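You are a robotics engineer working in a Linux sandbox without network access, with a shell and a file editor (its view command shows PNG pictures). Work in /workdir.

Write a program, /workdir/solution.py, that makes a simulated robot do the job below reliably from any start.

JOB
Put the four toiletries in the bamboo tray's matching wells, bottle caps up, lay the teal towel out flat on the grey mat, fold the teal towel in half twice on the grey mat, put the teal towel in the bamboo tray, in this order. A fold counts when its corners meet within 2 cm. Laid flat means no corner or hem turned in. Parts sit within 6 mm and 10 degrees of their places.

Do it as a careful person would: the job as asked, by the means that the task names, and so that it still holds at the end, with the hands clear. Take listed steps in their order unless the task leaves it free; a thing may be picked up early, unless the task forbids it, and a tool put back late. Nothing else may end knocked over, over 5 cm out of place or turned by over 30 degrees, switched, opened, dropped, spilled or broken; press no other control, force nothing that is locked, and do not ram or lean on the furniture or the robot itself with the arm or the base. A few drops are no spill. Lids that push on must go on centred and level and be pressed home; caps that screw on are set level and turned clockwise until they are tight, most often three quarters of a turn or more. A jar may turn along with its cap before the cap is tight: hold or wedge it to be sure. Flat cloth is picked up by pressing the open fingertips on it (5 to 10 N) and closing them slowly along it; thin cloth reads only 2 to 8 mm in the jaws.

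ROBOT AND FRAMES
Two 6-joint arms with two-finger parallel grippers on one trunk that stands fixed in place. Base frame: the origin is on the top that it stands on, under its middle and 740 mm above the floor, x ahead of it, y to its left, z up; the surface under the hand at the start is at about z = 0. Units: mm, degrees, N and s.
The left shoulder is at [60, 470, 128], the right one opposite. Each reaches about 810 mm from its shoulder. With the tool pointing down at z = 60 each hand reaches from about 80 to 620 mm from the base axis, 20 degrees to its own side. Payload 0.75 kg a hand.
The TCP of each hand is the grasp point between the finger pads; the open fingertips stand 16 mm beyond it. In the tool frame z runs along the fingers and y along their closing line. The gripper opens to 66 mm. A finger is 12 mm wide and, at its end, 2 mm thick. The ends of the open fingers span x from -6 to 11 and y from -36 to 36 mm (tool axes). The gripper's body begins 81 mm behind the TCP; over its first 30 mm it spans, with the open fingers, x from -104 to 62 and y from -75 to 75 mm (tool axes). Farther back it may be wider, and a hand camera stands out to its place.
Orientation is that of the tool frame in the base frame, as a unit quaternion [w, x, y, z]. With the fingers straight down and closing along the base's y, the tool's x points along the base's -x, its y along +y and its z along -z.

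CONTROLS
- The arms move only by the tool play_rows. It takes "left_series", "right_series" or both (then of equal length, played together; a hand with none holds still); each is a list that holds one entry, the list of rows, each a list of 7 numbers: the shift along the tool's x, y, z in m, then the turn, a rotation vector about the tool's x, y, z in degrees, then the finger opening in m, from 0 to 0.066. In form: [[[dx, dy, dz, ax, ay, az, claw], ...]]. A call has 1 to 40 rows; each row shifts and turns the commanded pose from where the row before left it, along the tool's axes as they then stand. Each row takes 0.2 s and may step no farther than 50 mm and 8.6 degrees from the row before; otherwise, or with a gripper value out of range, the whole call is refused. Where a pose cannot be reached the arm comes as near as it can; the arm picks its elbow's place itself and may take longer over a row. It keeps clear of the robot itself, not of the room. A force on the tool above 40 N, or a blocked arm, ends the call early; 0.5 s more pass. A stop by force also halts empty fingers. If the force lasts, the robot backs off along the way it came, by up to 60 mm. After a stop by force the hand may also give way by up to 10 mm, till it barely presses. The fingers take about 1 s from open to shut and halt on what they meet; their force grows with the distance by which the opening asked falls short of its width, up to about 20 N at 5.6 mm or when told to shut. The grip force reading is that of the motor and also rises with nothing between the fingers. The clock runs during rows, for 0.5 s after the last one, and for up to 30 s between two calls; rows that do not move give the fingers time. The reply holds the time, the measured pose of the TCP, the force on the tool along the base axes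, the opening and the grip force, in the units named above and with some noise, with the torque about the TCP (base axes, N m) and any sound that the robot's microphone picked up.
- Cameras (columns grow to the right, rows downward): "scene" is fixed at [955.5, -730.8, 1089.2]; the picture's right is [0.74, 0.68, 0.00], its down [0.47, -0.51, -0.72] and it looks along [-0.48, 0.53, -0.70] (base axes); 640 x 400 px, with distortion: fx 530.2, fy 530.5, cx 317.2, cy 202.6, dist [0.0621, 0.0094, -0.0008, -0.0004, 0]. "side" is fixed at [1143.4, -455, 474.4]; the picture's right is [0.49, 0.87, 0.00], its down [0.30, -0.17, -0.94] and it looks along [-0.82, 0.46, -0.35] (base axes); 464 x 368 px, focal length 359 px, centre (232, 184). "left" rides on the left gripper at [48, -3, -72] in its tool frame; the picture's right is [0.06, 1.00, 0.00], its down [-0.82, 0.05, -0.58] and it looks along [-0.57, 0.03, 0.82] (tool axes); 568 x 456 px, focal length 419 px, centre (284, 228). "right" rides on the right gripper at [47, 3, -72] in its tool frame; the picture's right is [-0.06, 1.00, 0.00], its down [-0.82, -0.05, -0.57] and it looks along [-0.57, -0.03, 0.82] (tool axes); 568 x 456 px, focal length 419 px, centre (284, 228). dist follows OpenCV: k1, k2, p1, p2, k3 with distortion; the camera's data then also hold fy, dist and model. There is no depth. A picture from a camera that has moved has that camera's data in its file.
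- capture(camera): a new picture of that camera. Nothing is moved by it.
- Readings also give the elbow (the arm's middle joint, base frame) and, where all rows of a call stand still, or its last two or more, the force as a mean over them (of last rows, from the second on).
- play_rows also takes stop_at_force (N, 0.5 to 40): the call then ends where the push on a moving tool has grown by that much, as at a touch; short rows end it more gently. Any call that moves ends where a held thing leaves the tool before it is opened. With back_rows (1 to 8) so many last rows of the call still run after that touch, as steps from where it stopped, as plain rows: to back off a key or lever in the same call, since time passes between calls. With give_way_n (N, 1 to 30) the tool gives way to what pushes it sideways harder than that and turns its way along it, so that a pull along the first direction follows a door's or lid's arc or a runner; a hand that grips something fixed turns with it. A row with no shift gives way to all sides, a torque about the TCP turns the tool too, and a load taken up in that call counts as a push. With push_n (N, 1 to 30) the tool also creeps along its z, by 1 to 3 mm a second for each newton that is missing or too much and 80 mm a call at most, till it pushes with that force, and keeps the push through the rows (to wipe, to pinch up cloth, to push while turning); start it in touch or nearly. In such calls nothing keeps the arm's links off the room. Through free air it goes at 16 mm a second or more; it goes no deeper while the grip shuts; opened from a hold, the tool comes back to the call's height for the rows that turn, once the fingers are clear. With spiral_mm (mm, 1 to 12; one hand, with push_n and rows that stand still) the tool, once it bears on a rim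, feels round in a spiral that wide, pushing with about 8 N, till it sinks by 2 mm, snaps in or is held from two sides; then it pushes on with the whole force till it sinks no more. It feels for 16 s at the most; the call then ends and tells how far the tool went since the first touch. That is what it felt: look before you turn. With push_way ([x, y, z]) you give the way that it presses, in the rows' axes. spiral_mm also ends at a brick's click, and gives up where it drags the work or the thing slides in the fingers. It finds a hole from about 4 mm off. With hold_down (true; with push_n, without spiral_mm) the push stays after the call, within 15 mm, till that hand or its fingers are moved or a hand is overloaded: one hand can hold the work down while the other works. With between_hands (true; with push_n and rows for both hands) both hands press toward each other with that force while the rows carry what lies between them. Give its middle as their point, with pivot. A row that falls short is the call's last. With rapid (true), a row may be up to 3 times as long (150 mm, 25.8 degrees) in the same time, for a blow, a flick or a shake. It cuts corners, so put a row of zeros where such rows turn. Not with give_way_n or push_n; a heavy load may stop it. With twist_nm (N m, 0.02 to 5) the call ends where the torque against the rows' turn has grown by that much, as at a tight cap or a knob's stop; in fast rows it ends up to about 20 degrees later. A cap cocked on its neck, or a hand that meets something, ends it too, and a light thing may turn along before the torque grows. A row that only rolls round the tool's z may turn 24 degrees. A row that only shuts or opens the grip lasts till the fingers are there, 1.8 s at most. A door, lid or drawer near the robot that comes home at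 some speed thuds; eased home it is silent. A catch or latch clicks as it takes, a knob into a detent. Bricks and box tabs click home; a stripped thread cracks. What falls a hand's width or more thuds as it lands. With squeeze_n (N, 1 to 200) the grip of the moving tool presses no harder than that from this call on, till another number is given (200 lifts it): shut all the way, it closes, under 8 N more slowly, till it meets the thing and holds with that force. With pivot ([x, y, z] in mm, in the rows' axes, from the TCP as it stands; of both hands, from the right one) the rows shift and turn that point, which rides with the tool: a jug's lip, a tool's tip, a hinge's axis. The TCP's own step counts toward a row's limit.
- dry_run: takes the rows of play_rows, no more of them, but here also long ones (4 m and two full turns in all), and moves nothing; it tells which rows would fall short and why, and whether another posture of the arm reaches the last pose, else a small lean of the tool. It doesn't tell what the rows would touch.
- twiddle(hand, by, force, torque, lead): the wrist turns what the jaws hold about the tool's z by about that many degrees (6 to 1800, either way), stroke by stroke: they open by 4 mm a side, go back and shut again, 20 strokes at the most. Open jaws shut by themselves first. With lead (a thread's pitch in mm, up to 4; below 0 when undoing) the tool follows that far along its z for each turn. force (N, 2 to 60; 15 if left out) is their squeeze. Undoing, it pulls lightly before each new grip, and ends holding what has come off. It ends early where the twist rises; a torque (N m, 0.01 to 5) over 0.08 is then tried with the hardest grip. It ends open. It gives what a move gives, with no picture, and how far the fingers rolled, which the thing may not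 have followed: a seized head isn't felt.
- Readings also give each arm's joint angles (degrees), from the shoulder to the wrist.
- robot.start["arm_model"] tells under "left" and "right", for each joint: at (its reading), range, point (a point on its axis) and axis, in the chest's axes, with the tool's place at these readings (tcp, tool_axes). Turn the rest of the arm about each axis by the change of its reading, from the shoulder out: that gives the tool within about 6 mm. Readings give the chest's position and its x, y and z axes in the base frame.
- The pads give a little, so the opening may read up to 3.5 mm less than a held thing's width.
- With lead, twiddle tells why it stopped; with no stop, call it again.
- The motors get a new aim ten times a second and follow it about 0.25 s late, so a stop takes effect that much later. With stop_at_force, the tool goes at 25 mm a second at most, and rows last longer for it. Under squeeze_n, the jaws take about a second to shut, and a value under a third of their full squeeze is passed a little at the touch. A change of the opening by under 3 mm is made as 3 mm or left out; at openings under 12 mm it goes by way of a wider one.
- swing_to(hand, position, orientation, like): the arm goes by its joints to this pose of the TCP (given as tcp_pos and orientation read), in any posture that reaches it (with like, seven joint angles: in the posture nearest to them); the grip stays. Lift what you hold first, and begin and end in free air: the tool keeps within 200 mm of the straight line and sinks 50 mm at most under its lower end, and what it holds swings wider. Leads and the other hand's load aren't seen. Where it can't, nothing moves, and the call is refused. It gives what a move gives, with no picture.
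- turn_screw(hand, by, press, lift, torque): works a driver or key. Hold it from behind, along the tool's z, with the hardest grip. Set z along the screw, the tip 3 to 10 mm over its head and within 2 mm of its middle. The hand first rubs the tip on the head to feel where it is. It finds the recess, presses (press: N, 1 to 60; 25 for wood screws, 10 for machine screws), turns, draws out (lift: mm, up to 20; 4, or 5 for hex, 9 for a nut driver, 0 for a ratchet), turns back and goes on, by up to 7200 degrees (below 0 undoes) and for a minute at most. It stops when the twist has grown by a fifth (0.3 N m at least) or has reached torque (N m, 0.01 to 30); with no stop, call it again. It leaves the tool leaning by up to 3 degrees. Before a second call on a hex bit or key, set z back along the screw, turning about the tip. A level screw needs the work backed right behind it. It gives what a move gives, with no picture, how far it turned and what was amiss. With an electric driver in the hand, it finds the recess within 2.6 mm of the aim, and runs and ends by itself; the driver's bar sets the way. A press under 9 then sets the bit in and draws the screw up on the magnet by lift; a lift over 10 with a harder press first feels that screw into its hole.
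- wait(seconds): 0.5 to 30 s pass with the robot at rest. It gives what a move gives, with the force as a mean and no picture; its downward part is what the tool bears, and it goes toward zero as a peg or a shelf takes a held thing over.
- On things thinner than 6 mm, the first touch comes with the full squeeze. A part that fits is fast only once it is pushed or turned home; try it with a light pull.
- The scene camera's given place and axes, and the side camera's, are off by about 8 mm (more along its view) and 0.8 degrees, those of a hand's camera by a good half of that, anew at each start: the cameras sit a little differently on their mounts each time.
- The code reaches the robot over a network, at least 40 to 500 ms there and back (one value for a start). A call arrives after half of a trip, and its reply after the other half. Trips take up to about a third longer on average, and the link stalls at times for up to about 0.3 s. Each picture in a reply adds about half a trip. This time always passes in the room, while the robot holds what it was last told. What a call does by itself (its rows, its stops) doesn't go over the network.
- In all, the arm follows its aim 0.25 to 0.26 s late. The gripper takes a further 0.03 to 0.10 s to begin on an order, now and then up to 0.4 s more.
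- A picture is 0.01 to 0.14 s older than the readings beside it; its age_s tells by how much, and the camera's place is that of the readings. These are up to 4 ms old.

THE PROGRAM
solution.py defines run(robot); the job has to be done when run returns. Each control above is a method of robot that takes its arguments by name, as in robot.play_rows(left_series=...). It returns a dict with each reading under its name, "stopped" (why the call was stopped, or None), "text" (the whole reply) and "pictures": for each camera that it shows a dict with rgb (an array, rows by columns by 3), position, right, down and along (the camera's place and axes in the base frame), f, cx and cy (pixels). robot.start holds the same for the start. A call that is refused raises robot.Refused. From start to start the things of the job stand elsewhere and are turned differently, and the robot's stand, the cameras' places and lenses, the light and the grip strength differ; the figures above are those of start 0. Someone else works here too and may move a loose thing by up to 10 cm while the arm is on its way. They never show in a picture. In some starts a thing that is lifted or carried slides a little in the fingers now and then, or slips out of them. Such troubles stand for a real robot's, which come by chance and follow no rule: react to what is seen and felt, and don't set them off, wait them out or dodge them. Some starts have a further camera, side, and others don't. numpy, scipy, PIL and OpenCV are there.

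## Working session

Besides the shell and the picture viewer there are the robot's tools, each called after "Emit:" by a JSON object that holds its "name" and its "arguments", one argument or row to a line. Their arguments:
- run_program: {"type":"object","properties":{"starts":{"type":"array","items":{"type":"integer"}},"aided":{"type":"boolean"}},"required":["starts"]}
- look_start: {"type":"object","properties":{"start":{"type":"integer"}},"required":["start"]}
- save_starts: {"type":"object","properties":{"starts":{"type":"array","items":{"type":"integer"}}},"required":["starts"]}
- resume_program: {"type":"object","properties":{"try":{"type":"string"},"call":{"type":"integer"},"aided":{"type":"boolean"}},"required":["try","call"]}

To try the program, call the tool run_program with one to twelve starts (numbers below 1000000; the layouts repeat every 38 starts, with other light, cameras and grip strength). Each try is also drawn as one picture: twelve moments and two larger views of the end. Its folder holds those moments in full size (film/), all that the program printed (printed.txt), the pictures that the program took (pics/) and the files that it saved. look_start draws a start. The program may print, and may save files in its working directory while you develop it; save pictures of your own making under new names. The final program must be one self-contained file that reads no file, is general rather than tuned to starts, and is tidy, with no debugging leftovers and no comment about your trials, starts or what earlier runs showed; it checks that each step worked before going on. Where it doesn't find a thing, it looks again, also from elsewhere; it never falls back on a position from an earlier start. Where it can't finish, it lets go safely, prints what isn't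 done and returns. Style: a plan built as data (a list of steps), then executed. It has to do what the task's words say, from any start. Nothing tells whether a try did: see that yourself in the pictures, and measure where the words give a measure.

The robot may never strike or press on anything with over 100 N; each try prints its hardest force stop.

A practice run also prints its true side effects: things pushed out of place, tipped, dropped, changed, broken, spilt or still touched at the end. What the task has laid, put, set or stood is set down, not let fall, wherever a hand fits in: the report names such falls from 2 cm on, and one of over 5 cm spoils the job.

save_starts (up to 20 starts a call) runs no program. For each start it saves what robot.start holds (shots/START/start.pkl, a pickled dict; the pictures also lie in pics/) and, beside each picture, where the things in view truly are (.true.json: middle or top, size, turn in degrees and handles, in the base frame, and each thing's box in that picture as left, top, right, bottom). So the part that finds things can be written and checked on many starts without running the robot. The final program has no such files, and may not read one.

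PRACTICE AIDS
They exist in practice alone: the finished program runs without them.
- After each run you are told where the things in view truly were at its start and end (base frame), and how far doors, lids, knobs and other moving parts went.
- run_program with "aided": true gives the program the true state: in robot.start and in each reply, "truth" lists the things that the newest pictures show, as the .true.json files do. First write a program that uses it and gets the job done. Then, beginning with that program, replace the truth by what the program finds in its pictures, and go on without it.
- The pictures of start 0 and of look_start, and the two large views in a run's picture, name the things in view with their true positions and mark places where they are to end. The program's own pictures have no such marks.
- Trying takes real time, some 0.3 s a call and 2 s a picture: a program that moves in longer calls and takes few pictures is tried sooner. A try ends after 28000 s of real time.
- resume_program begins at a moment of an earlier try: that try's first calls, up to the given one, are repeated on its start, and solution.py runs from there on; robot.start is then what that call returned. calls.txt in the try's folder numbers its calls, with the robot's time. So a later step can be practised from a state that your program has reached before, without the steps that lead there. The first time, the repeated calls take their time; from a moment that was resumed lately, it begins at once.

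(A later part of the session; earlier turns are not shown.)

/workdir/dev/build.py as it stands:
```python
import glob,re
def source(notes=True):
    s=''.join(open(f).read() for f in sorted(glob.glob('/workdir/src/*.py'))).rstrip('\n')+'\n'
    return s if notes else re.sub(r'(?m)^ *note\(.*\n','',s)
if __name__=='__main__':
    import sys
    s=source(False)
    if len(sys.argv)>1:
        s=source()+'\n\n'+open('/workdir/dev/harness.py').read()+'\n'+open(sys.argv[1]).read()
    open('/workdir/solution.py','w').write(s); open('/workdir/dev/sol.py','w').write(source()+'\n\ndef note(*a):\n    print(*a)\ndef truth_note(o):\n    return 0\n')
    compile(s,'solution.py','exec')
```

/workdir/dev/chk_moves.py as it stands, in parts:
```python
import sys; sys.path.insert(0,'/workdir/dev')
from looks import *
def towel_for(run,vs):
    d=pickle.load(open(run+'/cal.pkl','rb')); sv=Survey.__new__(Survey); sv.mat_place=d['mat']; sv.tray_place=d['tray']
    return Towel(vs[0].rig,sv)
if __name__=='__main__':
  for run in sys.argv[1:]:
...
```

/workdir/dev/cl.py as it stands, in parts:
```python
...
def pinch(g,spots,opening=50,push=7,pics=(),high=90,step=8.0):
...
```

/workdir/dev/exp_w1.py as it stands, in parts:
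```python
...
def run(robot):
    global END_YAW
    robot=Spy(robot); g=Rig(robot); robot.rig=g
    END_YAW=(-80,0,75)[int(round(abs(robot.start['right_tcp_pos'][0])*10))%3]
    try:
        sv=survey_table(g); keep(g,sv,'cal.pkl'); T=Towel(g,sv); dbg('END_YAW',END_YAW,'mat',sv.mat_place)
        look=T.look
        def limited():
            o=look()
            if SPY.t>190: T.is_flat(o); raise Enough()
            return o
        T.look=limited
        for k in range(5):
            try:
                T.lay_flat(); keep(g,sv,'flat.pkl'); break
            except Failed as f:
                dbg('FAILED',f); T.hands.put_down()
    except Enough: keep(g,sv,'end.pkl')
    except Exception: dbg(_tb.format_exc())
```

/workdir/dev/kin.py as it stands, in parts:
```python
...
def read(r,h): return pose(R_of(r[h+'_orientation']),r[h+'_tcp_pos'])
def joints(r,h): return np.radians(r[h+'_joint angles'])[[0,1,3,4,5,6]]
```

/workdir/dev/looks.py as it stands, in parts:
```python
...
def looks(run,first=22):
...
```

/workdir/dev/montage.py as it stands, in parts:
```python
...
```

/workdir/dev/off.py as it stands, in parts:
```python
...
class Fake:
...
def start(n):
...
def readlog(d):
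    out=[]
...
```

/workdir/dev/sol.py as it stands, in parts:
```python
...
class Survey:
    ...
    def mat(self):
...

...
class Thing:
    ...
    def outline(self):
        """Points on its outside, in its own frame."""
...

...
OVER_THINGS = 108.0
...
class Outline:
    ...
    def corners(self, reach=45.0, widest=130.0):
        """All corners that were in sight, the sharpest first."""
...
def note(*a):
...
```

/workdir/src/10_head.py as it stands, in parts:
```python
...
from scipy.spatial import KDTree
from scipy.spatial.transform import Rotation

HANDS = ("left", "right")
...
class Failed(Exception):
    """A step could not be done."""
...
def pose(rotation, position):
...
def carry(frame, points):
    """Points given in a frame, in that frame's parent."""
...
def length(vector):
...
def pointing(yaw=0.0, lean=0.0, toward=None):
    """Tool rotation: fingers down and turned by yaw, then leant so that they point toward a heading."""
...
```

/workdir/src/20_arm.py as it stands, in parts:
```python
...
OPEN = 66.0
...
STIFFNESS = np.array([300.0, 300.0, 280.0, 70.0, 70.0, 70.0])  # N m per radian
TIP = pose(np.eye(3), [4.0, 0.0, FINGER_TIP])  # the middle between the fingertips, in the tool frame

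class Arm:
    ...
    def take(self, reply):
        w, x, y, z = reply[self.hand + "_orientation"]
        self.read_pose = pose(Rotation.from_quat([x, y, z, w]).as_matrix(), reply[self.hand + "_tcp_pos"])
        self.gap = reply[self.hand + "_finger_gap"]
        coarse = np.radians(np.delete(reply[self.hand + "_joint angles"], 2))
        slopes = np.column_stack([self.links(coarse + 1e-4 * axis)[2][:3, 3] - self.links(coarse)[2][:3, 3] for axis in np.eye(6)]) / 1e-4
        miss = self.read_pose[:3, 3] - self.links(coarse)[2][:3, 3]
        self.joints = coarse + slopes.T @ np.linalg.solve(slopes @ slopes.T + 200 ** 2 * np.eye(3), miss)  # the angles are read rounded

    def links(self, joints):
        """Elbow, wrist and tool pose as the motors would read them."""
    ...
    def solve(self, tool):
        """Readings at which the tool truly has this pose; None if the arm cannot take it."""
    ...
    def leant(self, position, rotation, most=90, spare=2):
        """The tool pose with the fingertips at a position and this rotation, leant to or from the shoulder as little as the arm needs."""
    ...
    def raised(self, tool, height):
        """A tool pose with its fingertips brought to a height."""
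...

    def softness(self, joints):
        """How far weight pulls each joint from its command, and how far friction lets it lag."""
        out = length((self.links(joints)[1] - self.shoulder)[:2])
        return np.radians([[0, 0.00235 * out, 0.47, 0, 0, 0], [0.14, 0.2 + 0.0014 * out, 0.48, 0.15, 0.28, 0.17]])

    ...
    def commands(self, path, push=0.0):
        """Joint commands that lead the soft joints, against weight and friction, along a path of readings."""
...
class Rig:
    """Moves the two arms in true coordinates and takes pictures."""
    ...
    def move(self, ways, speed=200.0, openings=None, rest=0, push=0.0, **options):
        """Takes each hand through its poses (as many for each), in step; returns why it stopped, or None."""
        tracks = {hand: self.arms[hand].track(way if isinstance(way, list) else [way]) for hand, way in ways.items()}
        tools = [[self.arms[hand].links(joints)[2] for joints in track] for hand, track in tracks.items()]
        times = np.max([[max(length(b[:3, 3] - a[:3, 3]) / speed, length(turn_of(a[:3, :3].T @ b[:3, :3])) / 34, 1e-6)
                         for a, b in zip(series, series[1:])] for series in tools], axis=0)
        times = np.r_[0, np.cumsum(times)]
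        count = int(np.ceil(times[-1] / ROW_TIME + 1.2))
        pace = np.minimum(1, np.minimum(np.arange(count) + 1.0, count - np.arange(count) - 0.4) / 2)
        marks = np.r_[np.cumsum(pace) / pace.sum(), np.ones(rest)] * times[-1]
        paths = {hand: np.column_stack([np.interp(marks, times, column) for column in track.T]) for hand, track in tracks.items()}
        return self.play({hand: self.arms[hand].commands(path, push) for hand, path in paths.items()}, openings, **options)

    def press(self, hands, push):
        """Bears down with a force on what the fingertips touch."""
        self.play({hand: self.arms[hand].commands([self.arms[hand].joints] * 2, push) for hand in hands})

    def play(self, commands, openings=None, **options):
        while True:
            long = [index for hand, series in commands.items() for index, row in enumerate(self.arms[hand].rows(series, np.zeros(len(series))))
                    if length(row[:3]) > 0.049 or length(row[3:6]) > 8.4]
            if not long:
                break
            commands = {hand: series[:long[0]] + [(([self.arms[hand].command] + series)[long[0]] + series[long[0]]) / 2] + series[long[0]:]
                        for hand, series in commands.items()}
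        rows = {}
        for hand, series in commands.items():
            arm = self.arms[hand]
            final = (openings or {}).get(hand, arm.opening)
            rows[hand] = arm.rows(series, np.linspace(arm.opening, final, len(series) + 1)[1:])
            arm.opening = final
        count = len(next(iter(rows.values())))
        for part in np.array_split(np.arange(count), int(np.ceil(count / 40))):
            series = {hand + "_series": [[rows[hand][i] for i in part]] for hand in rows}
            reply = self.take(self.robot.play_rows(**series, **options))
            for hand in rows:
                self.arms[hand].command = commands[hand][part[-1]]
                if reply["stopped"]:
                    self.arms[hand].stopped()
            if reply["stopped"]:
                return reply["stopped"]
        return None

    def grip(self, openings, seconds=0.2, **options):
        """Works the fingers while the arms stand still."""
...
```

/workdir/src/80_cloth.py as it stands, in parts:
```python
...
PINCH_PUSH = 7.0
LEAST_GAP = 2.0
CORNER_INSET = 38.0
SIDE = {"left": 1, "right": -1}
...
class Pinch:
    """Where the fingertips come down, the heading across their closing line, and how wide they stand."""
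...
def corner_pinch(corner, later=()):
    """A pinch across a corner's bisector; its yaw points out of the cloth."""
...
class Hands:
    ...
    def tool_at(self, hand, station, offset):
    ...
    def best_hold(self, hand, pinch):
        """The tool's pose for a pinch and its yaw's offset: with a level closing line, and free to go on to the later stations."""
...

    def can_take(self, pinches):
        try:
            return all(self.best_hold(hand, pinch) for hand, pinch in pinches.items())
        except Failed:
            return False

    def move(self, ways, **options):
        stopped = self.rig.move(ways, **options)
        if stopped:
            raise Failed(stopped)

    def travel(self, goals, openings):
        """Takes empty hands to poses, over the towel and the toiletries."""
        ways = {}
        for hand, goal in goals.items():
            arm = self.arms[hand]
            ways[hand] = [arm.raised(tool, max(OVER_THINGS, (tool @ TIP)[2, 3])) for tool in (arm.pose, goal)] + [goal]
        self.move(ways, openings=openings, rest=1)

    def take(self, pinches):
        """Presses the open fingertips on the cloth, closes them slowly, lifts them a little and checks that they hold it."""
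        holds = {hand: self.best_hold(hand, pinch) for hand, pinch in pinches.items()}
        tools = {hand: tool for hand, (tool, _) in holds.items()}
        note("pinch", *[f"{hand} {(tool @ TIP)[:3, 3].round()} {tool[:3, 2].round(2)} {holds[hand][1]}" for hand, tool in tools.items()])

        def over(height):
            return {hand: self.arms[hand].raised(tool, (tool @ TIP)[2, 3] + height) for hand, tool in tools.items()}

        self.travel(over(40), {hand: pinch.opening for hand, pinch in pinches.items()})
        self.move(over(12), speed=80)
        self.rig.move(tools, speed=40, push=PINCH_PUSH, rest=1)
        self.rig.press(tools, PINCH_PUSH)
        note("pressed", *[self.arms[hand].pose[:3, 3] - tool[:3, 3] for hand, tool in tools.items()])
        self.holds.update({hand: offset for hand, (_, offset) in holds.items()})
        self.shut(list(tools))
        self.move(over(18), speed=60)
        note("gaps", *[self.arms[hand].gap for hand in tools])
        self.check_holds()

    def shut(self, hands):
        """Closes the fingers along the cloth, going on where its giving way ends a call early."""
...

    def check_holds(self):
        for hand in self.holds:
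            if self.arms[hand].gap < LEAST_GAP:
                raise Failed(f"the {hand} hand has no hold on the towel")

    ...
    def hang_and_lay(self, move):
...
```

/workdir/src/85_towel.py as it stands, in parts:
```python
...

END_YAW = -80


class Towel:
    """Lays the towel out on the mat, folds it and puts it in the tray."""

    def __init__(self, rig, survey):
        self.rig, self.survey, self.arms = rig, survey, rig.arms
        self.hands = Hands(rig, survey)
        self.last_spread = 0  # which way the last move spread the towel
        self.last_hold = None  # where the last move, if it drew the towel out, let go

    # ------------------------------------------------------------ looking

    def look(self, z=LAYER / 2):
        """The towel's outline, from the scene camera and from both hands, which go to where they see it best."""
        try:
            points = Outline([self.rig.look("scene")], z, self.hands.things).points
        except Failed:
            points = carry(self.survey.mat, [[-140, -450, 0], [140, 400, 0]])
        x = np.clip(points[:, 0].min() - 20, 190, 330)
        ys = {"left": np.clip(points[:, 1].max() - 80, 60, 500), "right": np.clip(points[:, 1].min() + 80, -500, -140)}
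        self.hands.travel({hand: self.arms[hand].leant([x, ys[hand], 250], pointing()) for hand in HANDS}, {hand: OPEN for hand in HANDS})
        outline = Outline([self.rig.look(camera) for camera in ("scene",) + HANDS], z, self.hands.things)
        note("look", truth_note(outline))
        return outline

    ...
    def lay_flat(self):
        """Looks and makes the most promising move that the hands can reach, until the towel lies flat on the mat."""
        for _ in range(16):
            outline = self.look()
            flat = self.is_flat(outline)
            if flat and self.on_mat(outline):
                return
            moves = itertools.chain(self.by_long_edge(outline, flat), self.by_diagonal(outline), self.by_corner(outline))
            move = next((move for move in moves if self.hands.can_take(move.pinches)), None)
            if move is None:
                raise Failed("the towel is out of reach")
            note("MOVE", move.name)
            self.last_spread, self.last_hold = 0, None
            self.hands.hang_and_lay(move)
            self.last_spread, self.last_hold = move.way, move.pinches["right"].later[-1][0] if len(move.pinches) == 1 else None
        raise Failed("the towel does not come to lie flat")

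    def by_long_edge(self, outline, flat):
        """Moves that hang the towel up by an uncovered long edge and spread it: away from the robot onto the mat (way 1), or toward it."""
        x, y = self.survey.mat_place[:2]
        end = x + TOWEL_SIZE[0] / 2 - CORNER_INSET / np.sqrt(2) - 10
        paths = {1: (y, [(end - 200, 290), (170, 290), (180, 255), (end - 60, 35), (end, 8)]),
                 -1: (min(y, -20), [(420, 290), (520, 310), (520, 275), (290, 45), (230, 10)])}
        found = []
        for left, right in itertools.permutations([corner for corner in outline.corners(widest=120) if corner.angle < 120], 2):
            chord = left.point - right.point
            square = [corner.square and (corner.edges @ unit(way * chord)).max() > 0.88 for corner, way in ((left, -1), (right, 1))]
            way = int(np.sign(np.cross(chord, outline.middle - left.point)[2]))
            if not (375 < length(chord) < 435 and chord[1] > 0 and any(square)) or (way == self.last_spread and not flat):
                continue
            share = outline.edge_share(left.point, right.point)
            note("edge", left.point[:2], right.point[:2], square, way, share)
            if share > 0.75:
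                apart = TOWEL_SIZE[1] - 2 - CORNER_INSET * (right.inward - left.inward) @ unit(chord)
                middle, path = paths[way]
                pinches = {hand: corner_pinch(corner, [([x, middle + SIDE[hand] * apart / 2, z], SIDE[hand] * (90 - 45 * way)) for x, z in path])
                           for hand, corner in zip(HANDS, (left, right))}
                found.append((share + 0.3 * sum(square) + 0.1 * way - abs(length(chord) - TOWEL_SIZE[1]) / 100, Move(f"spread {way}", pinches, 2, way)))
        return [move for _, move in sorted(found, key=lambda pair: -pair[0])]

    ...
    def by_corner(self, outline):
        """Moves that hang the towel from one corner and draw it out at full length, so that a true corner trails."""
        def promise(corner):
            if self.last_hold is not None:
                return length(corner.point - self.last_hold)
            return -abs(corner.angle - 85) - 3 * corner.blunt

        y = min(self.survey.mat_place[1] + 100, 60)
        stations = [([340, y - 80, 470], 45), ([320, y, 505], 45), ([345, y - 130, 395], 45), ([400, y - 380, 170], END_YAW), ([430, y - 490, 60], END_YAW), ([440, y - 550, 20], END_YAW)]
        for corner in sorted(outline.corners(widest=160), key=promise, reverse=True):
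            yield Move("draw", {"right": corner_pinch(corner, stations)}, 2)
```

```bash
cd /workdir && sed -n 60,66p runs/026_start14/calls.txt | cut -c1-300; python3 - <<'E'
import sys; sys.path.insert(0,'/workdir/dev')
from off import *
L=readlog('runs/026_start14')
for i in (58,61,62,63,64):
    d=L[i][2]; print(i,L[i][0],{k:v for k,v in d.items() if k not in('pictures','truth','state') and ('left' not in k or 'tcp' in k)})
E
grep -n "stopped\|\.move(" src/60_toiletries.py | cut -c1-170
```

```text
60 111.4 s capture
61 114.8 s play_rows
62 115.7 s play_rows
63 116.6 s play_rows
64 118.7 s play_rows
65 120.6 s play_rows
66 121.7 s play_rows
58 capture {'stopped': None, 'taken': ''}
61 play_rows {'stopped': None, 'time_s': 114.8, 'left_tcp_pos': [199.4, 123.0, 267.4], 'right_tcp_pos': [247.5, 44.6, 177.9], 'right_orientation': [0.125, -0.411, 0.897, 0.101], 'right_wrist_force': [-3.4, -21.9, -0.5], 'right_wrist_torque': [0.92, 0.35, 0.44], 'right_finger_gap': 57.9, 'right_grip_force': 0.0, 'right_joint angles': [70.9, 26.0, 0.0, 64.9, -2.5, 70.9, 22.0], 'right_elbow': [120.8, -295.1, 372.1], 'right hand out of reach, approached as far as the arm can': 'row 9 (row 9: the arm would meet the other arm; short by 5.0 mm and 1.0 degrees)', "right joints allow a turn about the tool's z of": [150.0, -190.0], 'chest position': [0.0, -0.2, 128.1], 'chest axes': [[1.0, 0.0, 0.0], [0.0, 1.0, 0.0], [0.0, 0.0, 1.0]]}
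62 play_rows {'stopped': None, 'time_s': 115.7, 'left_tcp_pos': [199.6, 123.3, 267.3], 'right_tcp_pos': [248.0, 45.2, 177.7], 'right_orientation': [0.126, -0.413, 0.897, 0.1], 'right_wrist_force': [-4.5, -21.8, -1.3], 'right_wrist_torque': [1.0, 0.37, 0.46], 'right_finger_gap': 49.9, 'right_grip_force': 0.1, 'right_joint angles': [70.8, 26.1, 0.0, 64.7, -2.6, 70.8, 21.9], 'right_elbow': [121.1, -295.0, 370.9], 'right hand out of reach, approached as far as the arm can': 'row 1 (row 1: the arm would meet the other arm; short by 8.0 mm and 1.0 degrees)', "right joints allow a turn about the tool's z of": [150.0, -190.0], 'chest position': [0.0, -0.2, 128.1], 'chest axes': [[1.0, 0.0, 0.0], [0.0, 1.0, 0.0], [0.0, 0.0, 1.0]]}
63 play_rows {'stopped': None, 'time_s': 116.6, 'left_tcp_pos': [199.7, 123.4, 267.2], 'right_tcp_pos': [248.1, 45.3, 177.7], 'right_orientation': [0.127, -0.413, 0.896, 0.101], 'right_wrist_force': [-2.7, -21.3, -0.5], 'right_wrist_torque': [1.02, 0.37, 0.47], 'right_finger_gap': 49.9, 'right_grip_force': 0.1, 'right_joint angles': [70.8, 26.1, 0.0, 64.7, -2.6, 70.8, 21.8], 'right_elbow': [121.1, -295.0, 370.9], 'right hand out of reach, approached as far as the arm can': 'row 1 (row 1: the arm would meet the other arm; short by 5.0 mm and 1.0 degrees)', "right joints allow a turn about the tool's z of": [150.0, -190.0], 'chest position': [0.0, -0.2, 128.1], 'chest axes': [[1.0, 0.0, 0.0], [0.0, 1.0, 0.0], [0.0, 0.0, 1.0]]}
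64 play_rows {'stopped': 'stopped in row 7 (right hand): the force on the tool passed its limit at 40 N (the readings are from after the stop) (hand on the other arm); the commanded pose is now the measured one', 'time_s': 118.7, 'left_tcp_pos': [192.2, 114.6, 278.0], 'right_tcp_pos': [218.2, 7.0, 222.5], 'right_orientation': [0.059, -0.283, 0.956, 0.048], 'right_wrist_force': [4.5, 9.0, 5.2], 'right_wrist_torque': [-0.09, 0.18, 0.02], 'right_finger_gap': 49.9, 'right_grip_force': 0.1, 'right_joint angles': [72.7, 24.0, 0.0, 57.9, -2.6, 89.7, 39.5], 'right_elbow': [112.8, -302.1, 378.0], "right joints allow a turn about the tool's z of": [130.0, -210.0], 'chest position': [0.0, -0.2, 128.1], 'chest axes': [[1.0, 0.0, 0.0], [0.0, 1.0, 0.0], [0.0, 0.0, 1.0]], 'stops so far': '1, the hardest at 40 N', 'stopped in row 7 (right hand)': 'the force on the tool passed its limit at 40 N (the readings are from after the stop) (hand on the other arm); the commanded pose is now the measured one'}
71:        self.move(max(ways, key=lambda pair: pair[0])[1] + [goal], speed=speed, openings=opening and {"left": opening})
74:        stopped = self.rig.move({"left": way}, rest=1, **options)
75:        if stopped:
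76:            raise Failed(stopped)
245:        self.move([above, arm.raised(tool, top + 18)], speed=120, openings={"left": transfer.opening})
246:        self.move(arm.raised(tool, (tool @ TIP)[2, 3] + 8), speed=55)
247:        self.move(tool, speed=30)
287:        self.move([self.arm.raised(tool, (tool @ TIP)[2, 3] + 25), self.arm.raised(tool, max(OVER_THINGS, (tool @ TIP)[2, 3] + 25))], speed=100)
296:            self.move(Thing(thing.kind, self.survey.tray @ transfer.goal).resting(height).pose @ inverse(held), speed=30)
311:            self.move(shifted(seat, UP * (TRAY_RIM + height - transfer.thing.kind.floor)), speed=25)
323:            self.rig.move({"left": entered}, speed=20, rest=1)
330:            self.move(shifted(seat, UP * (TRAY_RIM + 18 - kind.floor)), speed=40)
337:        self.rig.move({"left": shifted(seat, UP * lowest)}, speed=30, rest=1)
```

```bash
cd /workdir && grep -h "edge\|flat?" runs/026_start{28,49,6,9,10,47,2,13,24}/dbg.txt | sed 's/np.True_/T/g;s/np.False_/F/g' | cut -c1-120 | paste - - | head -40; python3 - <<'E'
import sys; sys.path.insert(0,'/workdir/dev')
from off import *
for run in sorted(glob.glob('runs/02[456]_*')):
    L=readlog(run); k=[(i,v[:70]) for i,(n,kw,d) in enumerate(L) for key,v in d.items() if 'out of reach' in key]
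    if k: print(run,k[:3])
E
```

```text
[43 66s] edge [ 530.7 -136.9] [ 469.9 -525.5] [T, F] 1 0.95	[59 93s] edge [ 521.8 -141. ] [ 469.  -529.6] [T, F] 1 0.93
[73 123s] edge [ 516. -136.] [ 476.1 -529.2] [T, F] 1 0.97	[43 83s] edge [ 567.9 -207.8] [ 442.  -584.6] [T, F] 1 0.98
[58 118s] edge [ 558.2 -211.7] [ 440.7 -588.2] [T, F] 1 0.98	[76 161s] edge [296.3 -61.5] [ 497.4 -381.2] [T, F] -1 0.98
[61 112s] edge [ 530.6 -172.9] [ 430.8 -551.7] [T, F] 1 0.98	[77 143s] edge [ 541.5 -183.1] [ 423.8 -559. ] [T, F] 1 0.98
[44 89s] edge [ 246.7 -214.9] [ 518.  -544.4] [F, T] -1 0.4	[44 89s] edge [ 231.8 -249.9] [ 518.  -544.4] [F, T] -1 0.67
[79 171s] edge [ 505.5 -150.7] [ 446.4 -523.2] [T, F] 1 0.98	[60 105s] edge [ 495.3 -152.4] [ 428.6 -535.4] [T, F] 1 0.97
[76 137s] edge [ 515.2 -165.6] [ 439.6 -547.7] [T, F] 1 0.98	[93 176s] edge [ 425.4 -139.3] [ 391.3 -553.7] [T, F] 1 0.82
[60 108s] edge [509.5 163.5] [ 288.7 -179.2] [F, T] -1 0.75	[60 108s] edge [329.9  51.3] [ 532.7 -307.2] [T, F] -1 0.45
[75 137s] edge [520.4 161.8] [ 280.2 -173.2] [F, T] -1 0.79	[75 137s] edge [331.6  47. ] [ 513.5 -316.5] [T, F] -1 0.34
[92 171s] flat? [384.2 277.  409.1 206.4] 28.2 [73, 93, 105, 45] [ 6.8  2.3  0.6 12.3] 0.83	[92 171s] edge [422.  192.9] [ 479.3 -218. ] [T, T] 1 0.98
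[109 213s] flat? [416.5 278.9 400.1 281.2] 19.21 [92, 83, 75, 93] [0.5 4.7 3.8 0.2] 0.98	[43 70s] edge [ 446.  -118.6] [ 433.4 -513. ] [T, F] 1 0.45
[58 99s] edge [ 452.3 -121. ] [ 454.3 -512.2] [T, F] 1 0.6	[93 174s] edge [505.  151.4] [ 311.5 -195.3] [F, T] -1 0.95
[112 208s] flat? [381.3 281.7 411.9 245.9] 25.54 [79, 92, 105, 68] [5.4 2.3 0.7 0.9] 0.92	[43 66s] edge [ 438.7 -160.9] [ 425.2 -536.7] [T, F] 1 0.94
[43 66s] edge [ 238.4 -196.6] [ 425.2 -536.7] [T, F] -1 0.77	[62 101s] edge [478.5 -43.1] [ 195.  -299.4] [T, F] 1 0.87
[100 177s] edge [288.9 -61. ] [ 499.5 -373.8] [T, F] -1 0.99	[117 214s] flat? [380.7 224.5 400.2 272.3] 20.63 [60, 92, 90, 90] [13.1  4.6  4.2  0. ] 0.83
runs/025_start49 [(74, 'row 6 (row 6: the arm would meet the other arm; short by 4.0 mm and 1.'), (75, 'row 1 (row 1: the arm would meet the other arm; short by 7.0 mm and 1.'), (76, 'row 2 (row 2: the arm would meet the other arm; short by 8.0 mm and 1.')]
runs/026_start14 [(61, 'row 9 (row 9: the arm would meet the other arm; short by 5.0 mm and 1.'), (62, 'row 1 (row 1: the arm would meet the other arm; short by 8.0 mm and 1.'), (63, 'row 1 (row 1: the arm would meet the other arm; short by 5.0 mm and 1.')]
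```

```bash
cd /workdir && python3 - <<'E'
p='src/20_arm.py'; s=open(p).read()
s=s.replace('''            for hand in rows:
                self.arms[hand].command = commands[hand][part[-1]]
                if reply["stopped"]:
                    self.arms[hand].stopped()
            if reply["stopped"]:
                return reply["stopped"]
''','''            stopped = reply["stopped"] or next((f"{name}: {reply[name]}" for name in reply if "out of reach" in name), None)
            for hand in rows:
                self.arms[hand].command = commands[hand][part[-1]]
                if stopped:
                    self.arms[hand].stopped()
            if stopped:
                return stopped
''')
s=s.replace('''        self.gap = reply[self.hand + "_finger_gap"]
''','''        self.gap, self.bearing = reply[self.hand + "_finger_gap"], reply[self.hand + "_wrist_force"][2]
''')
s=s.replace('''        tools = [[self.arms[hand].links(joints)[2] for joints in track] for hand, track in tracks.items()]
''','''        self.keep_apart(tracks)
        tools = [[self.arms[hand].links(joints)[2] for joints in track] for hand, track in tracks.items()]
''')
s=s.replace('''    def press(self, hands, push):''','''    def room_between(self, joints):
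        """The least distance between the two arms at these readings; an arm without any stands where it is."""
        (left, left_radii), (right, right_radii) = (arm.balls(joints.get(hand, arm.joints)) for hand, arm in self.arms.items())
        return (cdist(left, right) - left_radii[:, None] - right_radii).min()

    def keep_apart(self, tracks):
        rooms = [self.room_between(dict(zip(tracks, joints))) for joints in list(zip(*tracks.values()))[::3]]
        if min(rooms) < min(rooms[0] - 1, 5):
            raise Failed("the arms would meet")

    def press(self, hands, push):''')
s=s.replace('''    def softness(self, joints):''','''    def balls(self, joints):
        """Middles and radii of balls that fill the forearm and the hand."""
        elbow, wrist, tool = self.links(joints)
        spine = np.r_[np.linspace(elbow, wrist, 8), carry(tool, [[0, 0, -155], [0, 0, -110], [0, 0, -45], [0, 0, -10]])]
        return np.r_[spine, carry(tool, PALM)], np.r_[np.full(len(spine), 48.0), np.full(len(PALM), 24.0)]

    def softness(self, joints):''')
s=s.replace('''TIP = pose(''','''PALM = [[x, y, -96] for x in (-86, -42, 0, 44) for y in (-57, -19, 19, 57)] + [[52, 0, -75]]
TIP = pose(''')
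open(p,'w').write(s)
p='src/10_head.py'; s=open(p).read()
s=s.replace("from scipy.spatial.transform","from scipy.spatial.distance import cdist\nfrom scipy.spatial.transform")
open(p,'w').write(s)

p='src/80_cloth.py'; s=open(p).read()
a=s.index('    def can_take'); b=s.index('    def check_holds')
s=s[:a]+'''    def can_take(self, pinches):
        try:
            return self.rig.room_between({hand: self.arms[hand].solve(self.best_hold(hand, pinches[hand])[0] if hand in pinches else self.rest(hand))
                                          for hand in HANDS}) > 15
        except Failed:
            return False

    def rest(self, hand):
        """Where a hand keeps out of the other's way and out of the scene camera's view of the mat."""
        return self.arms[hand].leant([220, SIDE[hand] * 440, 220], pointing())

    def move(self, ways, **options):
        stopped = self.rig.move(ways, **options)
        if stopped:
            raise Failed(stopped)

    def travel(self, goals, openings):
        """Takes the empty hands to poses or to their rest, over the towel and the toiletries."""
        ways = {}
        for hand, arm in self.arms.items():
            goal = goals[hand] if hand in goals else self.rest(hand)
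            ways[hand] = [arm.raised(tool, max(OVER_THINGS, (tool @ TIP)[2, 3])) for tool in (arm.pose, goal)] + [goal]
        self.move(ways, speed=230, openings=openings, rest=1)

    def take(self, pinches):
        """Presses the open fingertips on the cloth, closes them slowly, lifts them a little and checks that they hold it."""
        holds = {hand: self.best_hold(hand, pinch) for hand, pinch in pinches.items()}
        tools = {hand: tool for hand, (tool, _) in holds.items()}
        note("pinch", *[f"{hand} {(tool @ TIP)[:3, 3].round()} {tool[:3, 2].round(2)} {holds[hand][1]}" for hand, tool in tools.items()])

        def over(height):
            return {hand: self.arms[hand].raised(tool, (tool @ TIP)[2, 3] + height) for hand, tool in tools.items()}

        self.travel(over(40), {hand: pinch.opening for hand, pinch in pinches.items()})
        self.move(over(12), speed=80)
        self.holds.update({hand: offset for hand, (_, offset) in holds.items()})
        self.move(tools, speed=40, push=PINCH_PUSH, rest=1)
        note("pressed", *[self.arms[hand].pose[:3, 3] - tool[:3, 3] for hand, tool in tools.items()])
        for hand in tools:
            self.shut(hand)
        self.move(over(18), speed=60)
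        note("gaps", *[self.arms[hand].gap for hand in tools])
        self.check_holds()

    def shut(self, hand):
        """Closes the fingers along the cloth, going on where its giving way ends a call early."""
        arm = self.arms[hand]
        for _ in range(5):
            for push in PINCH_PUSH * np.array([1, 1.6, 2.2]):
                if arm.gap < 14 or PINCH_BEARING[0] < arm.bearing < PINCH_BEARING[1]:
                    break
                self.rig.press([hand], push)
            note("shut", hand, arm.gap, arm.bearing)
            stopped = arm.opening > 16 and self.rig.grip({hand: 12}, (arm.opening - 12) / 40)
            if not (stopped or self.rig.grip({hand: 0})):
                return
            arm.opening = min(OPEN, arm.gap)
        raise Failed("the fingers do not close on the towel")

'''+s[b:]
s=s.replace("LEAST_GAP = 2.0\n","PINCH_BEARING = 9.0, 19.0  # as read, with the joints' friction\nLEAST_GAP = 2.0\n")
s=s.replace('''                if arm.gap < 14 or PINCH_BEARING[0] < arm.bearing < PINCH_BEARING[1]:
                    break
                self.rig.press([hand], push)
''','''                if arm.gap < 14 or PINCH_BEARING[0] < arm.bearing < (PINCH_BEARING[1] if push == PINCH_PUSH else np.inf):
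                    break
                self.rig.press([hand], push)
''')
open(p,'w').write(s)

p='src/85_towel.py'; s=open(p).read()
s=s.replace("END_YAW = -80\n\n\n","")
a=s.index("        y = min(self.survey.mat_place[1] + 100, 60)"); b=s.index('        for corner in sorted(outline.corners(widest=160)')
s=s[:a]+s[b:]
s=s.replace("corner_pinch(corner, stations)","corner_pinch(corner, DRAW_OUT)")
s=s.replace("class Towel:",'''DRAW_OUT = [([265, 30, 470], 30), ([240, 110, 505], 30), ([277, -15, 395], 30), ([353, -265, 170], 15), ([385, -370, 62], 15), ([402, -425, 20], 15)]


class Towel:''')
s=s.replace('''np.clip(points[:, 0].min() - 20, 190, 330)''','''np.clip(points[:, 0].min() - 20, 170, 330)''').replace("- 80, 60, 500)","- 80, 100, 500)").replace("-500, -140)","-500, -160)")
s=s.replace('''            way = int(np.sign(np.cross(chord, outline.middle - left.point)[2]))
            if not (375 < length(chord) < 435 and chord[1] > 0 and any(square)) or (way == self.last_spread and not flat):
                continue
''','''            side = int(np.sign(np.cross(chord, outline.middle - left.point)[2]))
            if not (375 < length(chord) < 435 and chord[1] > 0 and any(square)) or (side == self.last_spread and not flat):
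                continue
            way = side if all(square) or self.last_spread < 0 else -1
''').replace("SIDE[hand] * (90 - 45 * way)","SIDE[hand] * (90 - 45 * side)").replace("square, way, share","square, side, share").replace("0.1 * way - abs","0.1 * side - abs").replace("share > 0.75","share > 0.72")
s=s.replace('''            move = next((move for move in moves if self.hands.can_take(move.pinches)), None)
''','''            move = next((move for move in moves if self.untried(move) and self.hands.can_take(move.pinches)), None)
''')
s=s.replace('''            self.last_spread, self.last_hold = 0, None
            self.hands.hang_and_lay(move)
            self.last_spread, self.last_hold''','''            self.tried.append(move)
            self.hands.hang_and_lay(move)
            self.tried.clear()
            self.last_spread, self.last_hold''')
s=s.replace('''    def by_long_edge''','''    def untried(self, move):
        """False if the same move has failed twice running."""
        return sum(move.pinches.keys() == other.pinches.keys() and all(length(pinch.point - other.pinches[hand].point) < 25 for hand, pinch in move.pinches.items())
                   for other in self.tried) < 2

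    def by_long_edge''')
s=s.replace('''where the last move, if it drew the towel out, let go
''','''where the last move, if it drew the towel out, let go
        self.tried = []  # the moves that have failed since
''')
open(p,'w').write(s)
s=open('dev/exp_w1.py').read().replace("    global END_YAW\n","").replace("    END_YAW=(-80,0,75)[int(round(abs(robot.start['right_tcp_pos'][0])*10))%3]\n","").replace("'END_YAW',END_YAW,","")
open('dev/exp_w1.py','w').write(s)
E
python3 dev/build.py dev/exp_w1.py; cat > /tmp/a.py <<'E'
import sys; sys.path.insert(0,'/workdir/dev')
from chk_moves import *
# clearance model against logged poses
for run in ('runs/026_start14','runs/026_start3','runs/025_start49','runs/024_start25','runs/026_start2','runs/024_start28'):
    L=readlog(run); g=Rig(Fake(L[0][2])); out=[]
    for i,(n,kw,d) in enumerate(L):
        if 'left_orientation' in d: g.take(d); out.append((round(g.room_between({})),i))
    print(run,sorted(out)[:8])
run='runs/026_start28'; i,vs,o,t=looks(run)[0]; T=towel_for(run,vs); a=T.arms['right']
for off in (0,180):
    for st in DRAW_OUT:
        try: tl=T.hands.tool_at('right',st,off); print(off,st,np.degrees(a.solve(tl)).round(),tl[:3,2],T.rig.room_between({'right':a.solve(tl),'left':T.arms['left'].solve(T.hands.rest('left'))}))
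        except Failed as f: print(off,st,f)
for p in ([450,-350,0],[280,-450,0],[350,-60,0],[220,-200,0]):
    out=[]
    for yaw in range(-180,180,30):
        try: tl,off=T.hands.best_hold('right',Pinch(np.array(p,float),yaw,50,play=(0,-15,15,-30,30),later=DRAW_OUT)); out.append(off)
        except Failed: out.append(None)
    print(p,out)
E
python3 /tmp/a.py;  python3 dev/chk_moves.py runs/026_start{28,2}
```

```text
runs/026_start14 [(-38, 34), (-38, 35), (-34, 89), (-34, 90), (-34, 91), (-34, 92), (-34, 93), (-34, 94)]
runs/026_start3 [(-50, 70), (-38, 35), (-36, 34), (8, 104), (8, 105), (11, 73), (20, 86), (20, 87)]
runs/025_start49 [(-25, 76), (-24, 75), (-23, 74), (37, 34), (37, 35), (39, 113), (39, 114), (41, 131)]
runs/024_start25 [(80, 13), (98, 0), (111, 19), (114, 10), (182, 16), (261, 4), (269, 1), (293, 22)]
runs/026_start2 [(-31, 35), (-30, 34), (63, 13), (82, 99), (83, 85), (83, 87), (83, 98), (83, 100)]
runs/024_start28 [(65, 13), (110, 10), (116, 19), (151, 0), (170, 16), (258, 4), (271, 1), (276, 103)]
0 ([265, 30, 470], 30) [67. 14. 37.  1. 73. 40.] [ 0.31  0.77 -0.56] 331.95050439238656
0 ([240, 110, 505], 30) [72. 20. 33.  2. 53. 45.] [ 0.28  0.92 -0.28] 264.64166835718925
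0 ([277, -15, 395], 30) [64. 17. 36.  1. 93. 37.] [ 0.24  0.5  -0.83] 346.87052680823
0 ([353, -265, 170], 15) [34.  1. 97.  1. 82. 22.] [ 0.  0. -1.] 533.0939685457062
0 ([385, -370, 62], 15) [ 16.   4. 115.   1.  61.   5.] [ 0.  0. -1.] 654.8652048131233
0 ([402, -425, 20], 15) [  7.   9. 117.   1.  54.  -5.] [ 0.  0. -1.] 719.7959981807518
180 ([265, 30, 470], 30) [  67.   14.   36.    1.   76. -140.] [ 0.31  0.75 -0.59] 330.7816144536776
180 ([240, 110, 505], 30) [  73.   21.   32.    1.   56. -134.] [ 0.28  0.91 -0.31] 263.7708872651899
180 ([277, -15, 395], 30) [  64.   17.   36.    1.   95. -143.] [ 0.23  0.48 -0.85] 348.1232821848852
180 ([353, -265, 170], 15) [  35.   -1.   99.    1.   82. -157.] [ 0.  0. -1.] 537.404233070455
180 ([385, -370, 62], 15) the right hand cannot reach [ 385 -370   62]
180 ([402, -425, 20], 15) the right hand cannot reach [ 402 -425   20]
[450, -350, 0] [0, 15, 0, 0, 0, 0, 0, 0, 0, 0, 0, 0]
[280, -450, 0] [-15, 0, 0, 0, 0, 0, 0, 0, 0, 0, 0, 0]
[350, -60, 0] [0, 0, 30, 0, 0, 0, 0, 0, 0, 0, 0, 0]
[220, -200, 0] [0, 0, 15, 0, 0, 0, 0, 0, 0, 0, 0, 0]
026_start28 24 draw [array([ 438., -326.])] True 0.3
edge [ 530.74 -136.9 ] [ 469.92 -525.46] [np.True_, np.False_] 1 0.953526832246968
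026_start28 41 spread -1 [array([ 497., -155.]), array([ 451., -492.])] False 0.2
026_start28 41 diagonal [array([ 270., -104.]), array([ 451., -492.])] True 0.5
edge [ 521.85 -141.05] [ 468.98 -529.62] [np.True_, np.False_] 1 0.9259263183077951
026_start28 57 spread -1 [array([ 489., -161.]), array([ 455., -494.])] False 0.2
026_start28 57 diagonal [array([ 269., -104.]), array([ 455., -494.])] True 0.5
edge [ 515.98 -136.04] [ 476.1  -529.25] [np.True_, np.False_] 1 0.9737303491356131
026_start28 71 spread -1 [array([ 484., -156.]), array([ 461., -495.])] False 0.2
026_start28 71 diagonal [array([ 265., -105.]), array([ 461., -495.])] True 0.5
026_start2 24 draw [array([ 356., -242.])] True 0.3
026_start2 41 diagonal [array([319., -96.]), array([ 444., -495.])] True 0.3
edge [509.47 163.46] [ 288.72 -179.15] [np.False_, np.True_] -1 0.7547823643805068
edge [329.86  51.32] [ 532.73 -307.17] [np.True_, np.False_] -1 0.4481105497217511
026_start2 58 spread -1 [array([497., 127.]), array([ 325., -169.])] True 0.4
edge [520.35 161.83] [ 280.22 -173.21] [np.False_, np.True_] -1 0.7884015326426964
edge [331.55  47.05] [ 513.5  -316.51] [np.True_, np.False_] -1 0.3415934358485059
026_start2 73 spread -1 [array([507., 126.]), array([ 317., -165.])] True 0.4
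```

```bash
cd /workdir && cat dev/exp_f1.py dev/exp_f2.py dev/exp_p3.py | cut -c1-280; for r in 018 020 021; do echo == $r; grep "corners" runs/${r}_start0/dbg.txt | cut -c1-200; done; python3 -c "
import json;print(json.load(open('/workdir/start0/pics/000_scene.json')).keys())"; ls start0 start0/pics
```

```text
def run(robot):
    robot=Spy(robot); g,sv,_=restore(robot,'/workdir/runs/016_start0/flat.pkl'); M=sv.mat[:3,3]
    snap(g); C=twc(); S={}; P={'left':(1,0,2,15,44),'right':(2,3,1,10,40)}
    for h,(i,j,k,c,o) in P.items():
        u=unit(at_height(C[j]-C[i],0)); v=unit(at_height(C[k]-C[i],0))
        p=at_height(C[i]+u*c+v*18,1); S[h]=(p,rot_for(g,h,p,heading(v)))
    pinch(g,S,opening={h:P[h][4] for h in P}); snap(g,('left','right'))
    C=twc(); ways={}
    for h,(i,j,k,c,o) in P.items():
        u=unit(at_height(C[i]-C[j],0)); v=unit(at_height(C[3-j]-C[j],0))
        a=g.arms[h].tip[:3,3]; b=C[j]+u*(c+o/2-8)+v*18; R=S[h][1]
        ways[h]=[(at_height(a+(b-a)*s,z),turn([0,-20*s,0])@R) for s,z in ((0.15,65),(0.5,95),(0.8,65),(1,22))]
    go(g,{h:w[:3] for h,w in ways.items()},speed=100,rest=1); snap(g,('side','left','right'))
    go(g,{h:w[3:] for h,w in ways.items()},speed=60,rest=1); snap(g,('side','left','right'))
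    for h in HANDS: st(g,h)
    keep(g,sv,'foldheld.pkl')
    g.grip({h:40 for h in HANDS},0.4); snap(g,('left','right'))
    go(g,{h:[(g.arms[h].tip[:3,3]+[-15,0,35],g.arms[h].pose[:3,:3])] for h in HANDS},speed=60);  snap(g,('left','right'))
    go(g,{h:[(g.arms[h].tip[:3,3]+[0,0,80],g.arms[h].pose[:3,:3])] for h in HANDS},speed=100)
    snap(g,('scene','side'))
    keep(g,sv)
def run(robot):
    robot=Spy(robot); g,sv,_=restore(robot,'/workdir/runs/018_start0/state.pkl'); M=sv.mat[:3,3]
    go(g,{'left':[([250,330,200],pointing(-45,0))]},speed=200)
    snap(g); C=twc(); h='right'; c,o=17,48
    v=unit(at_height(C[0]-C[3],0)); u=np.cross(v,UP)   # v along strip, u to far side
    p=at_height(C[3]+u*66+v*c,3); R0=pointing(heading(u)); R=turn(7*u)@R0
    pinch(g,{h:(p,R)},opening=o); snap(g,('right',))
    a=g.arms[h].tip[:3,3]; a=at_height(a-v*110,25)
    go(g,{h:[(a,R)]},speed=80,rest=1); snap(g,('scene',))
    C=twc(); b=(C[0]+C[1])/2+u*66-v*(c+o/2-8)
    way=[(at_height(a+(b-a)*s,z),turn((7-20*s)*u)@R0) for s,z in ((0.1,80),(0.3,135),(0.5,150),(0.7,125),(0.87,75),(1,30))]
    go(g,{h:way[:5]},speed=100,rest=1); snap(g,('side','right'))
    go(g,{h:way[5:]},speed=60,rest=1); snap(g,('side','right')); st(g,h)
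    keep(g,sv,'foldheld.pkl')
    g.grip({h:44},0.4); snap(g,('right',))
    go(g,{h:[(g.arms[h].tip[:3,3]+v*18+[0,0,35],g.arms[h].pose[:3,:3])]},speed=60)
    go(g,{h:[(g.arms[h].tip[:3,3]+[0,-60,100],g.arms[h].pose[:3,:3]),([300,-330,200],pointing(0))]},speed=150)
    snap(g,('scene','side'))
    keep(g,sv,'folded.pkl')
    h='left'; C=twc(); c,o=22,60; E=C.mean(0)
    p=at_height(E+u*66-v*c,5); R=turn(-9*u)@R0
    pinch(g,{h:(p,R)},opening=o,pics=('left',)); snap(g,('left',))
    B=carry(sv.tray,[0,31,0]); R1=pointing(90)
    a=g.arms[h].tip[:3,3]
    go(g,{h:[(a-v*40+[0,0,110],R0),(a-v*90+[0,0,270],R0),(B+[100,-60,290],R1),(B+[112,0,220],R1)]},speed=100,rest=3); snap(g,('side','scene'))
    keep(g,sv,'hang.pkl')
    go(g,{h:[(B+[105,0,178],R1),(B+[-20,0,65],turn([0,-15,0])@R1),(B+[-68,0,32],turn([0,-20,0])@R1)]},speed=70,rest=1); snap(g,('left','side','scene'))
    g.grip({h:50},0.4); snap(g,('left',))
    go(g,{h:[(g.arms[h].tip[:3,3]+[-15,0,35],g.arms[h].pose[:3,:3]),(B+[0,-40,200],pointing(90,-15))]},speed=80); snap(g,('left','scene'))
    keep(g,sv)
def trial(g,c,o,tilt,push):
    g.look('scene'); C=twc(); h='right'
    v=unit(at_height(C[0]-C[3],0)); u=np.cross(v,UP)
    p=at_height((C[3]+C[2])/2+u*66+v*c,3); R=turn(tilt*u)@pointing(heading(u))
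    T=pose(R,p)@inverse(TIP)
    g.move({h:[tool_at(g,h,p+[0,0,50],R,0),shifted(T,[0,0,14])]},openings={h:o},speed=150)
    g.move({h:T},speed=40,push=push,rest=1); g.press([h],push)
    res=[round(float(g.arms[h].tip[2,3]),1),SPY.last[h+'_wrist_force'][2]]
    shut(g,[h],push=push); res+=[g.arms[h].gap]
    g.move({h:shifted(T,[0,0,70]+v*20)},speed=80); res+=[g.arms[h].gap]
    snap(g,(h,),f'TRIAL {c} {o} {tilt} {push} {res}')
    g.move({h:[shifted(T,[0,0,30]+v*20),shifted(T,[0,0,12]+v*15)]},speed=80)
    g.grip({h:44},0.2)
    g.move({h:shifted(T,[0,0,50]-v*5)},speed=150)
def run(robot):
    robot=Spy(robot); g,sv,_=restore(robot,'/workdir/runs/018_start0/state.pkl'); M=sv.mat[:3,3]
    for t in [(28,48,0,7),(17,48,8,7),(33,60,0,10),(22,60,6,7),(17,48,14,7)]:
        trial(g,*t)
    snap(g,('side',))
== 018
[108 181s]  corners [[260.0, 182.0, 3.0], [535.0, 171.0, 11.0], [527.0, -238.0, 7.0], [251.0, -236.0, 3.0]] open 0.97 top 13.0
[117 196s]  corners [[273.0, 177.0, 3.0], [525.0, 167.0, 45.0], [523.0, -227.0, 35.0], [268.0, -241.0, 3.0]] open 0.94 top 57.0
[121 200s]  corners [[274.0, 177.0, 3.0], [348.0, 170.0, 80.0], [340.0, -229.0, 77.0], [270.0, -240.0, 3.0]] open 0.53 top 91.0
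[125 204s]  corners [[274.0, 177.0, 3.0], [304.0, 171.0, 34.0], [294.0, -230.0, 30.0], [270.0, -240.0, 3.0]] open 0.51 top 45.0
[128 206s]  corners [[274.0, 177.0, 3.0], [281.0, 169.0, 38.0], [272.0, -234.0, 30.0], [270.0, -240.0, 3.0]] open 0.51 top 38.0
[131 209s]  corners [[274.0, 177.0, 3.0], [271.0, 174.0, 15.0], [266.0, -238.0, 12.0], [270.0, -240.0, 3.0]] open 0.51 top 21.0
[134 211s]  corners [[274.0, 177.0, 3.0], [271.0, 174.0, 15.0], [266.0, -238.0, 12.0], [270.0, -240.0, 3.0]] open 0.51 top 21.0
== 020
[143 227s] TRIAL 28 48 0 7 [4.4, 12.6, 9.6, 9.0] corners [[275.0, 160.0, 3.0], [274.0, 156.0, 15.0], [270.0, -216.0, 72.0], [281.0, -220.0, 52.0]] open 0.45 top 93.0
[154 243s] TRIAL 17 48 8 7 [2.4, 16.8, 12.4, 10.8] corners [[276.0, 158.0, 3.0], [274.0, 154.0, 15.0], [276.0, -243.0, 69.0], [287.0, -245.0, 60.0]] open 0.47 top 95.0
[168 262s] TRIAL 33 60 0 10 [3.7, 16.6, 10.2, 10.2] corners [[276.0, 142.0, 3.0], [275.0, 137.0, 15.0], [277.0, -238.0, 72.0], [279.0, -234.0, 61.0]] open 0.45 top 97.0
[182 287s] TRIAL 22 60 6 7 [2.3, 13.8, 9.0, 8.7] corners [[275.0, 128.0, 3.0], [274.0, 122.0, 15.0], [287.0, -239.0, 77.0], [284.0, -230.0, 68.0]] open 0.43 top 115.0
[193 302s] TRIAL 17 48 14 7 [5.1, 17.1, 15.8, 8.4] corners [[277.0, 111.0, 3.0], [277.0, 105.0, 15.0], [293.0, -264.0, 64.0], [287.0, -258.0, 52.0]] open 0.44 top 105.0
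[197 306s]  corners [[277.0, 109.0, 3.0], [277.0, 103.0, 15.0], [288.0, -297.0, 3.0], [276.0, -264.0, 3.0]] open 0.48 top 35.0
== 021
[137 216s]  corners [[274.0, 177.0, 3.0], [271.0, 174.0, 15.0], [266.0, -238.0, 12.0], [270.0, -240.0, 3.0]] open 0.51 top 21.0
[144 229s]  corners [[275.0, 160.0, 3.0], [273.0, 156.0, 15.0], [271.0, -247.0, 40.0], [287.0, -253.0, 20.0]] open 0.48 top 49.0
[146 232s]  corners [[282.0, 51.0, 3.0], [279.0, 48.0, 15.0], [270.0, -354.0, 43.0], [287.0, -361.0, 23.0]] open 0.48 top 52.0
[149 237s]  corners [[282.0, 51.0, 3.0], [279.0, 47.0, 15.0], [283.0, -49.0, 93.0], [305.0, -65.0, 80.0]] open 0.26 top 113.0
[152 240s]  corners [[281.0, 53.0, 3.0], [278.0, 49.0, 13.0], [277.0, 22.0, 53.0], [296.0, -8.0, 42.0]] open 0.25 top 71.0
[154 242s]  corners [[281.0, 53.0, 3.0], [278.0, 49.0, 10.0], [274.0, 49.0, 34.0], [285.0, 39.0, 41.0]] open 0.25 top 65.0
[158 248s]  corners [[281.0, 53.0, 3.0], [278.0, 50.0, 9.0], [276.0, 59.0, 17.0], [284.0, 46.0, 29.0]] open 0.26 top 52.0
[162 255s]  corners [[281.0, 53.0, 3.0], [278.0, 50.0, 8.0], [277.0, 59.0, 13.0], [285.0, 47.0, 29.0]] open 0.26 top 44.0
[166 260s]  corners [[296.0, 64.0, 18.0], [292.0, 65.0, 29.0], [292.0, 73.0, 32.0], [286.0, 44.0, 70.0]] open 0.22 top 72.0
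[170 271s]  corners [[414.0, 346.0, 214.0], [415.0, 342.0, 223.0], [408.0, 338.0, 227.0], [448.0, 325.0, 259.0]] open 0.08 top 262.0
[174 277s]  corners [[240.0, 341.0, 14.0], [238.0, 340.0, 20.0], [227.0, 338.0, 25.0], [247.0, 324.0, 56.0]] open 0.23 top 72.0
[176 279s]  corners [[233.0, 334.0, 9.0], [230.0, 334.0, 15.0], [220.0, 331.0, 20.0], [238.0, 324.0, 42.0]] open 0.25 top 61.0
[179 283s]  corners [[232.0, 327.0, 9.0], [229.0, 325.0, 14.0], [218.0, 322.0, 19.0], [234.0, 323.0, 34.0]] open 0.26 top 45.0
dict_keys(['position', 'right', 'down', 'along', 'f', 'cx', 'cy', 'fy', 'dist', 'model', 'age_s'])
start0:
pics

start0/pics:
000_left.json
000_left.png
000_right.json
000_right.png
000_scene.json
000_scene.png
000_side.json
000_side.png
```

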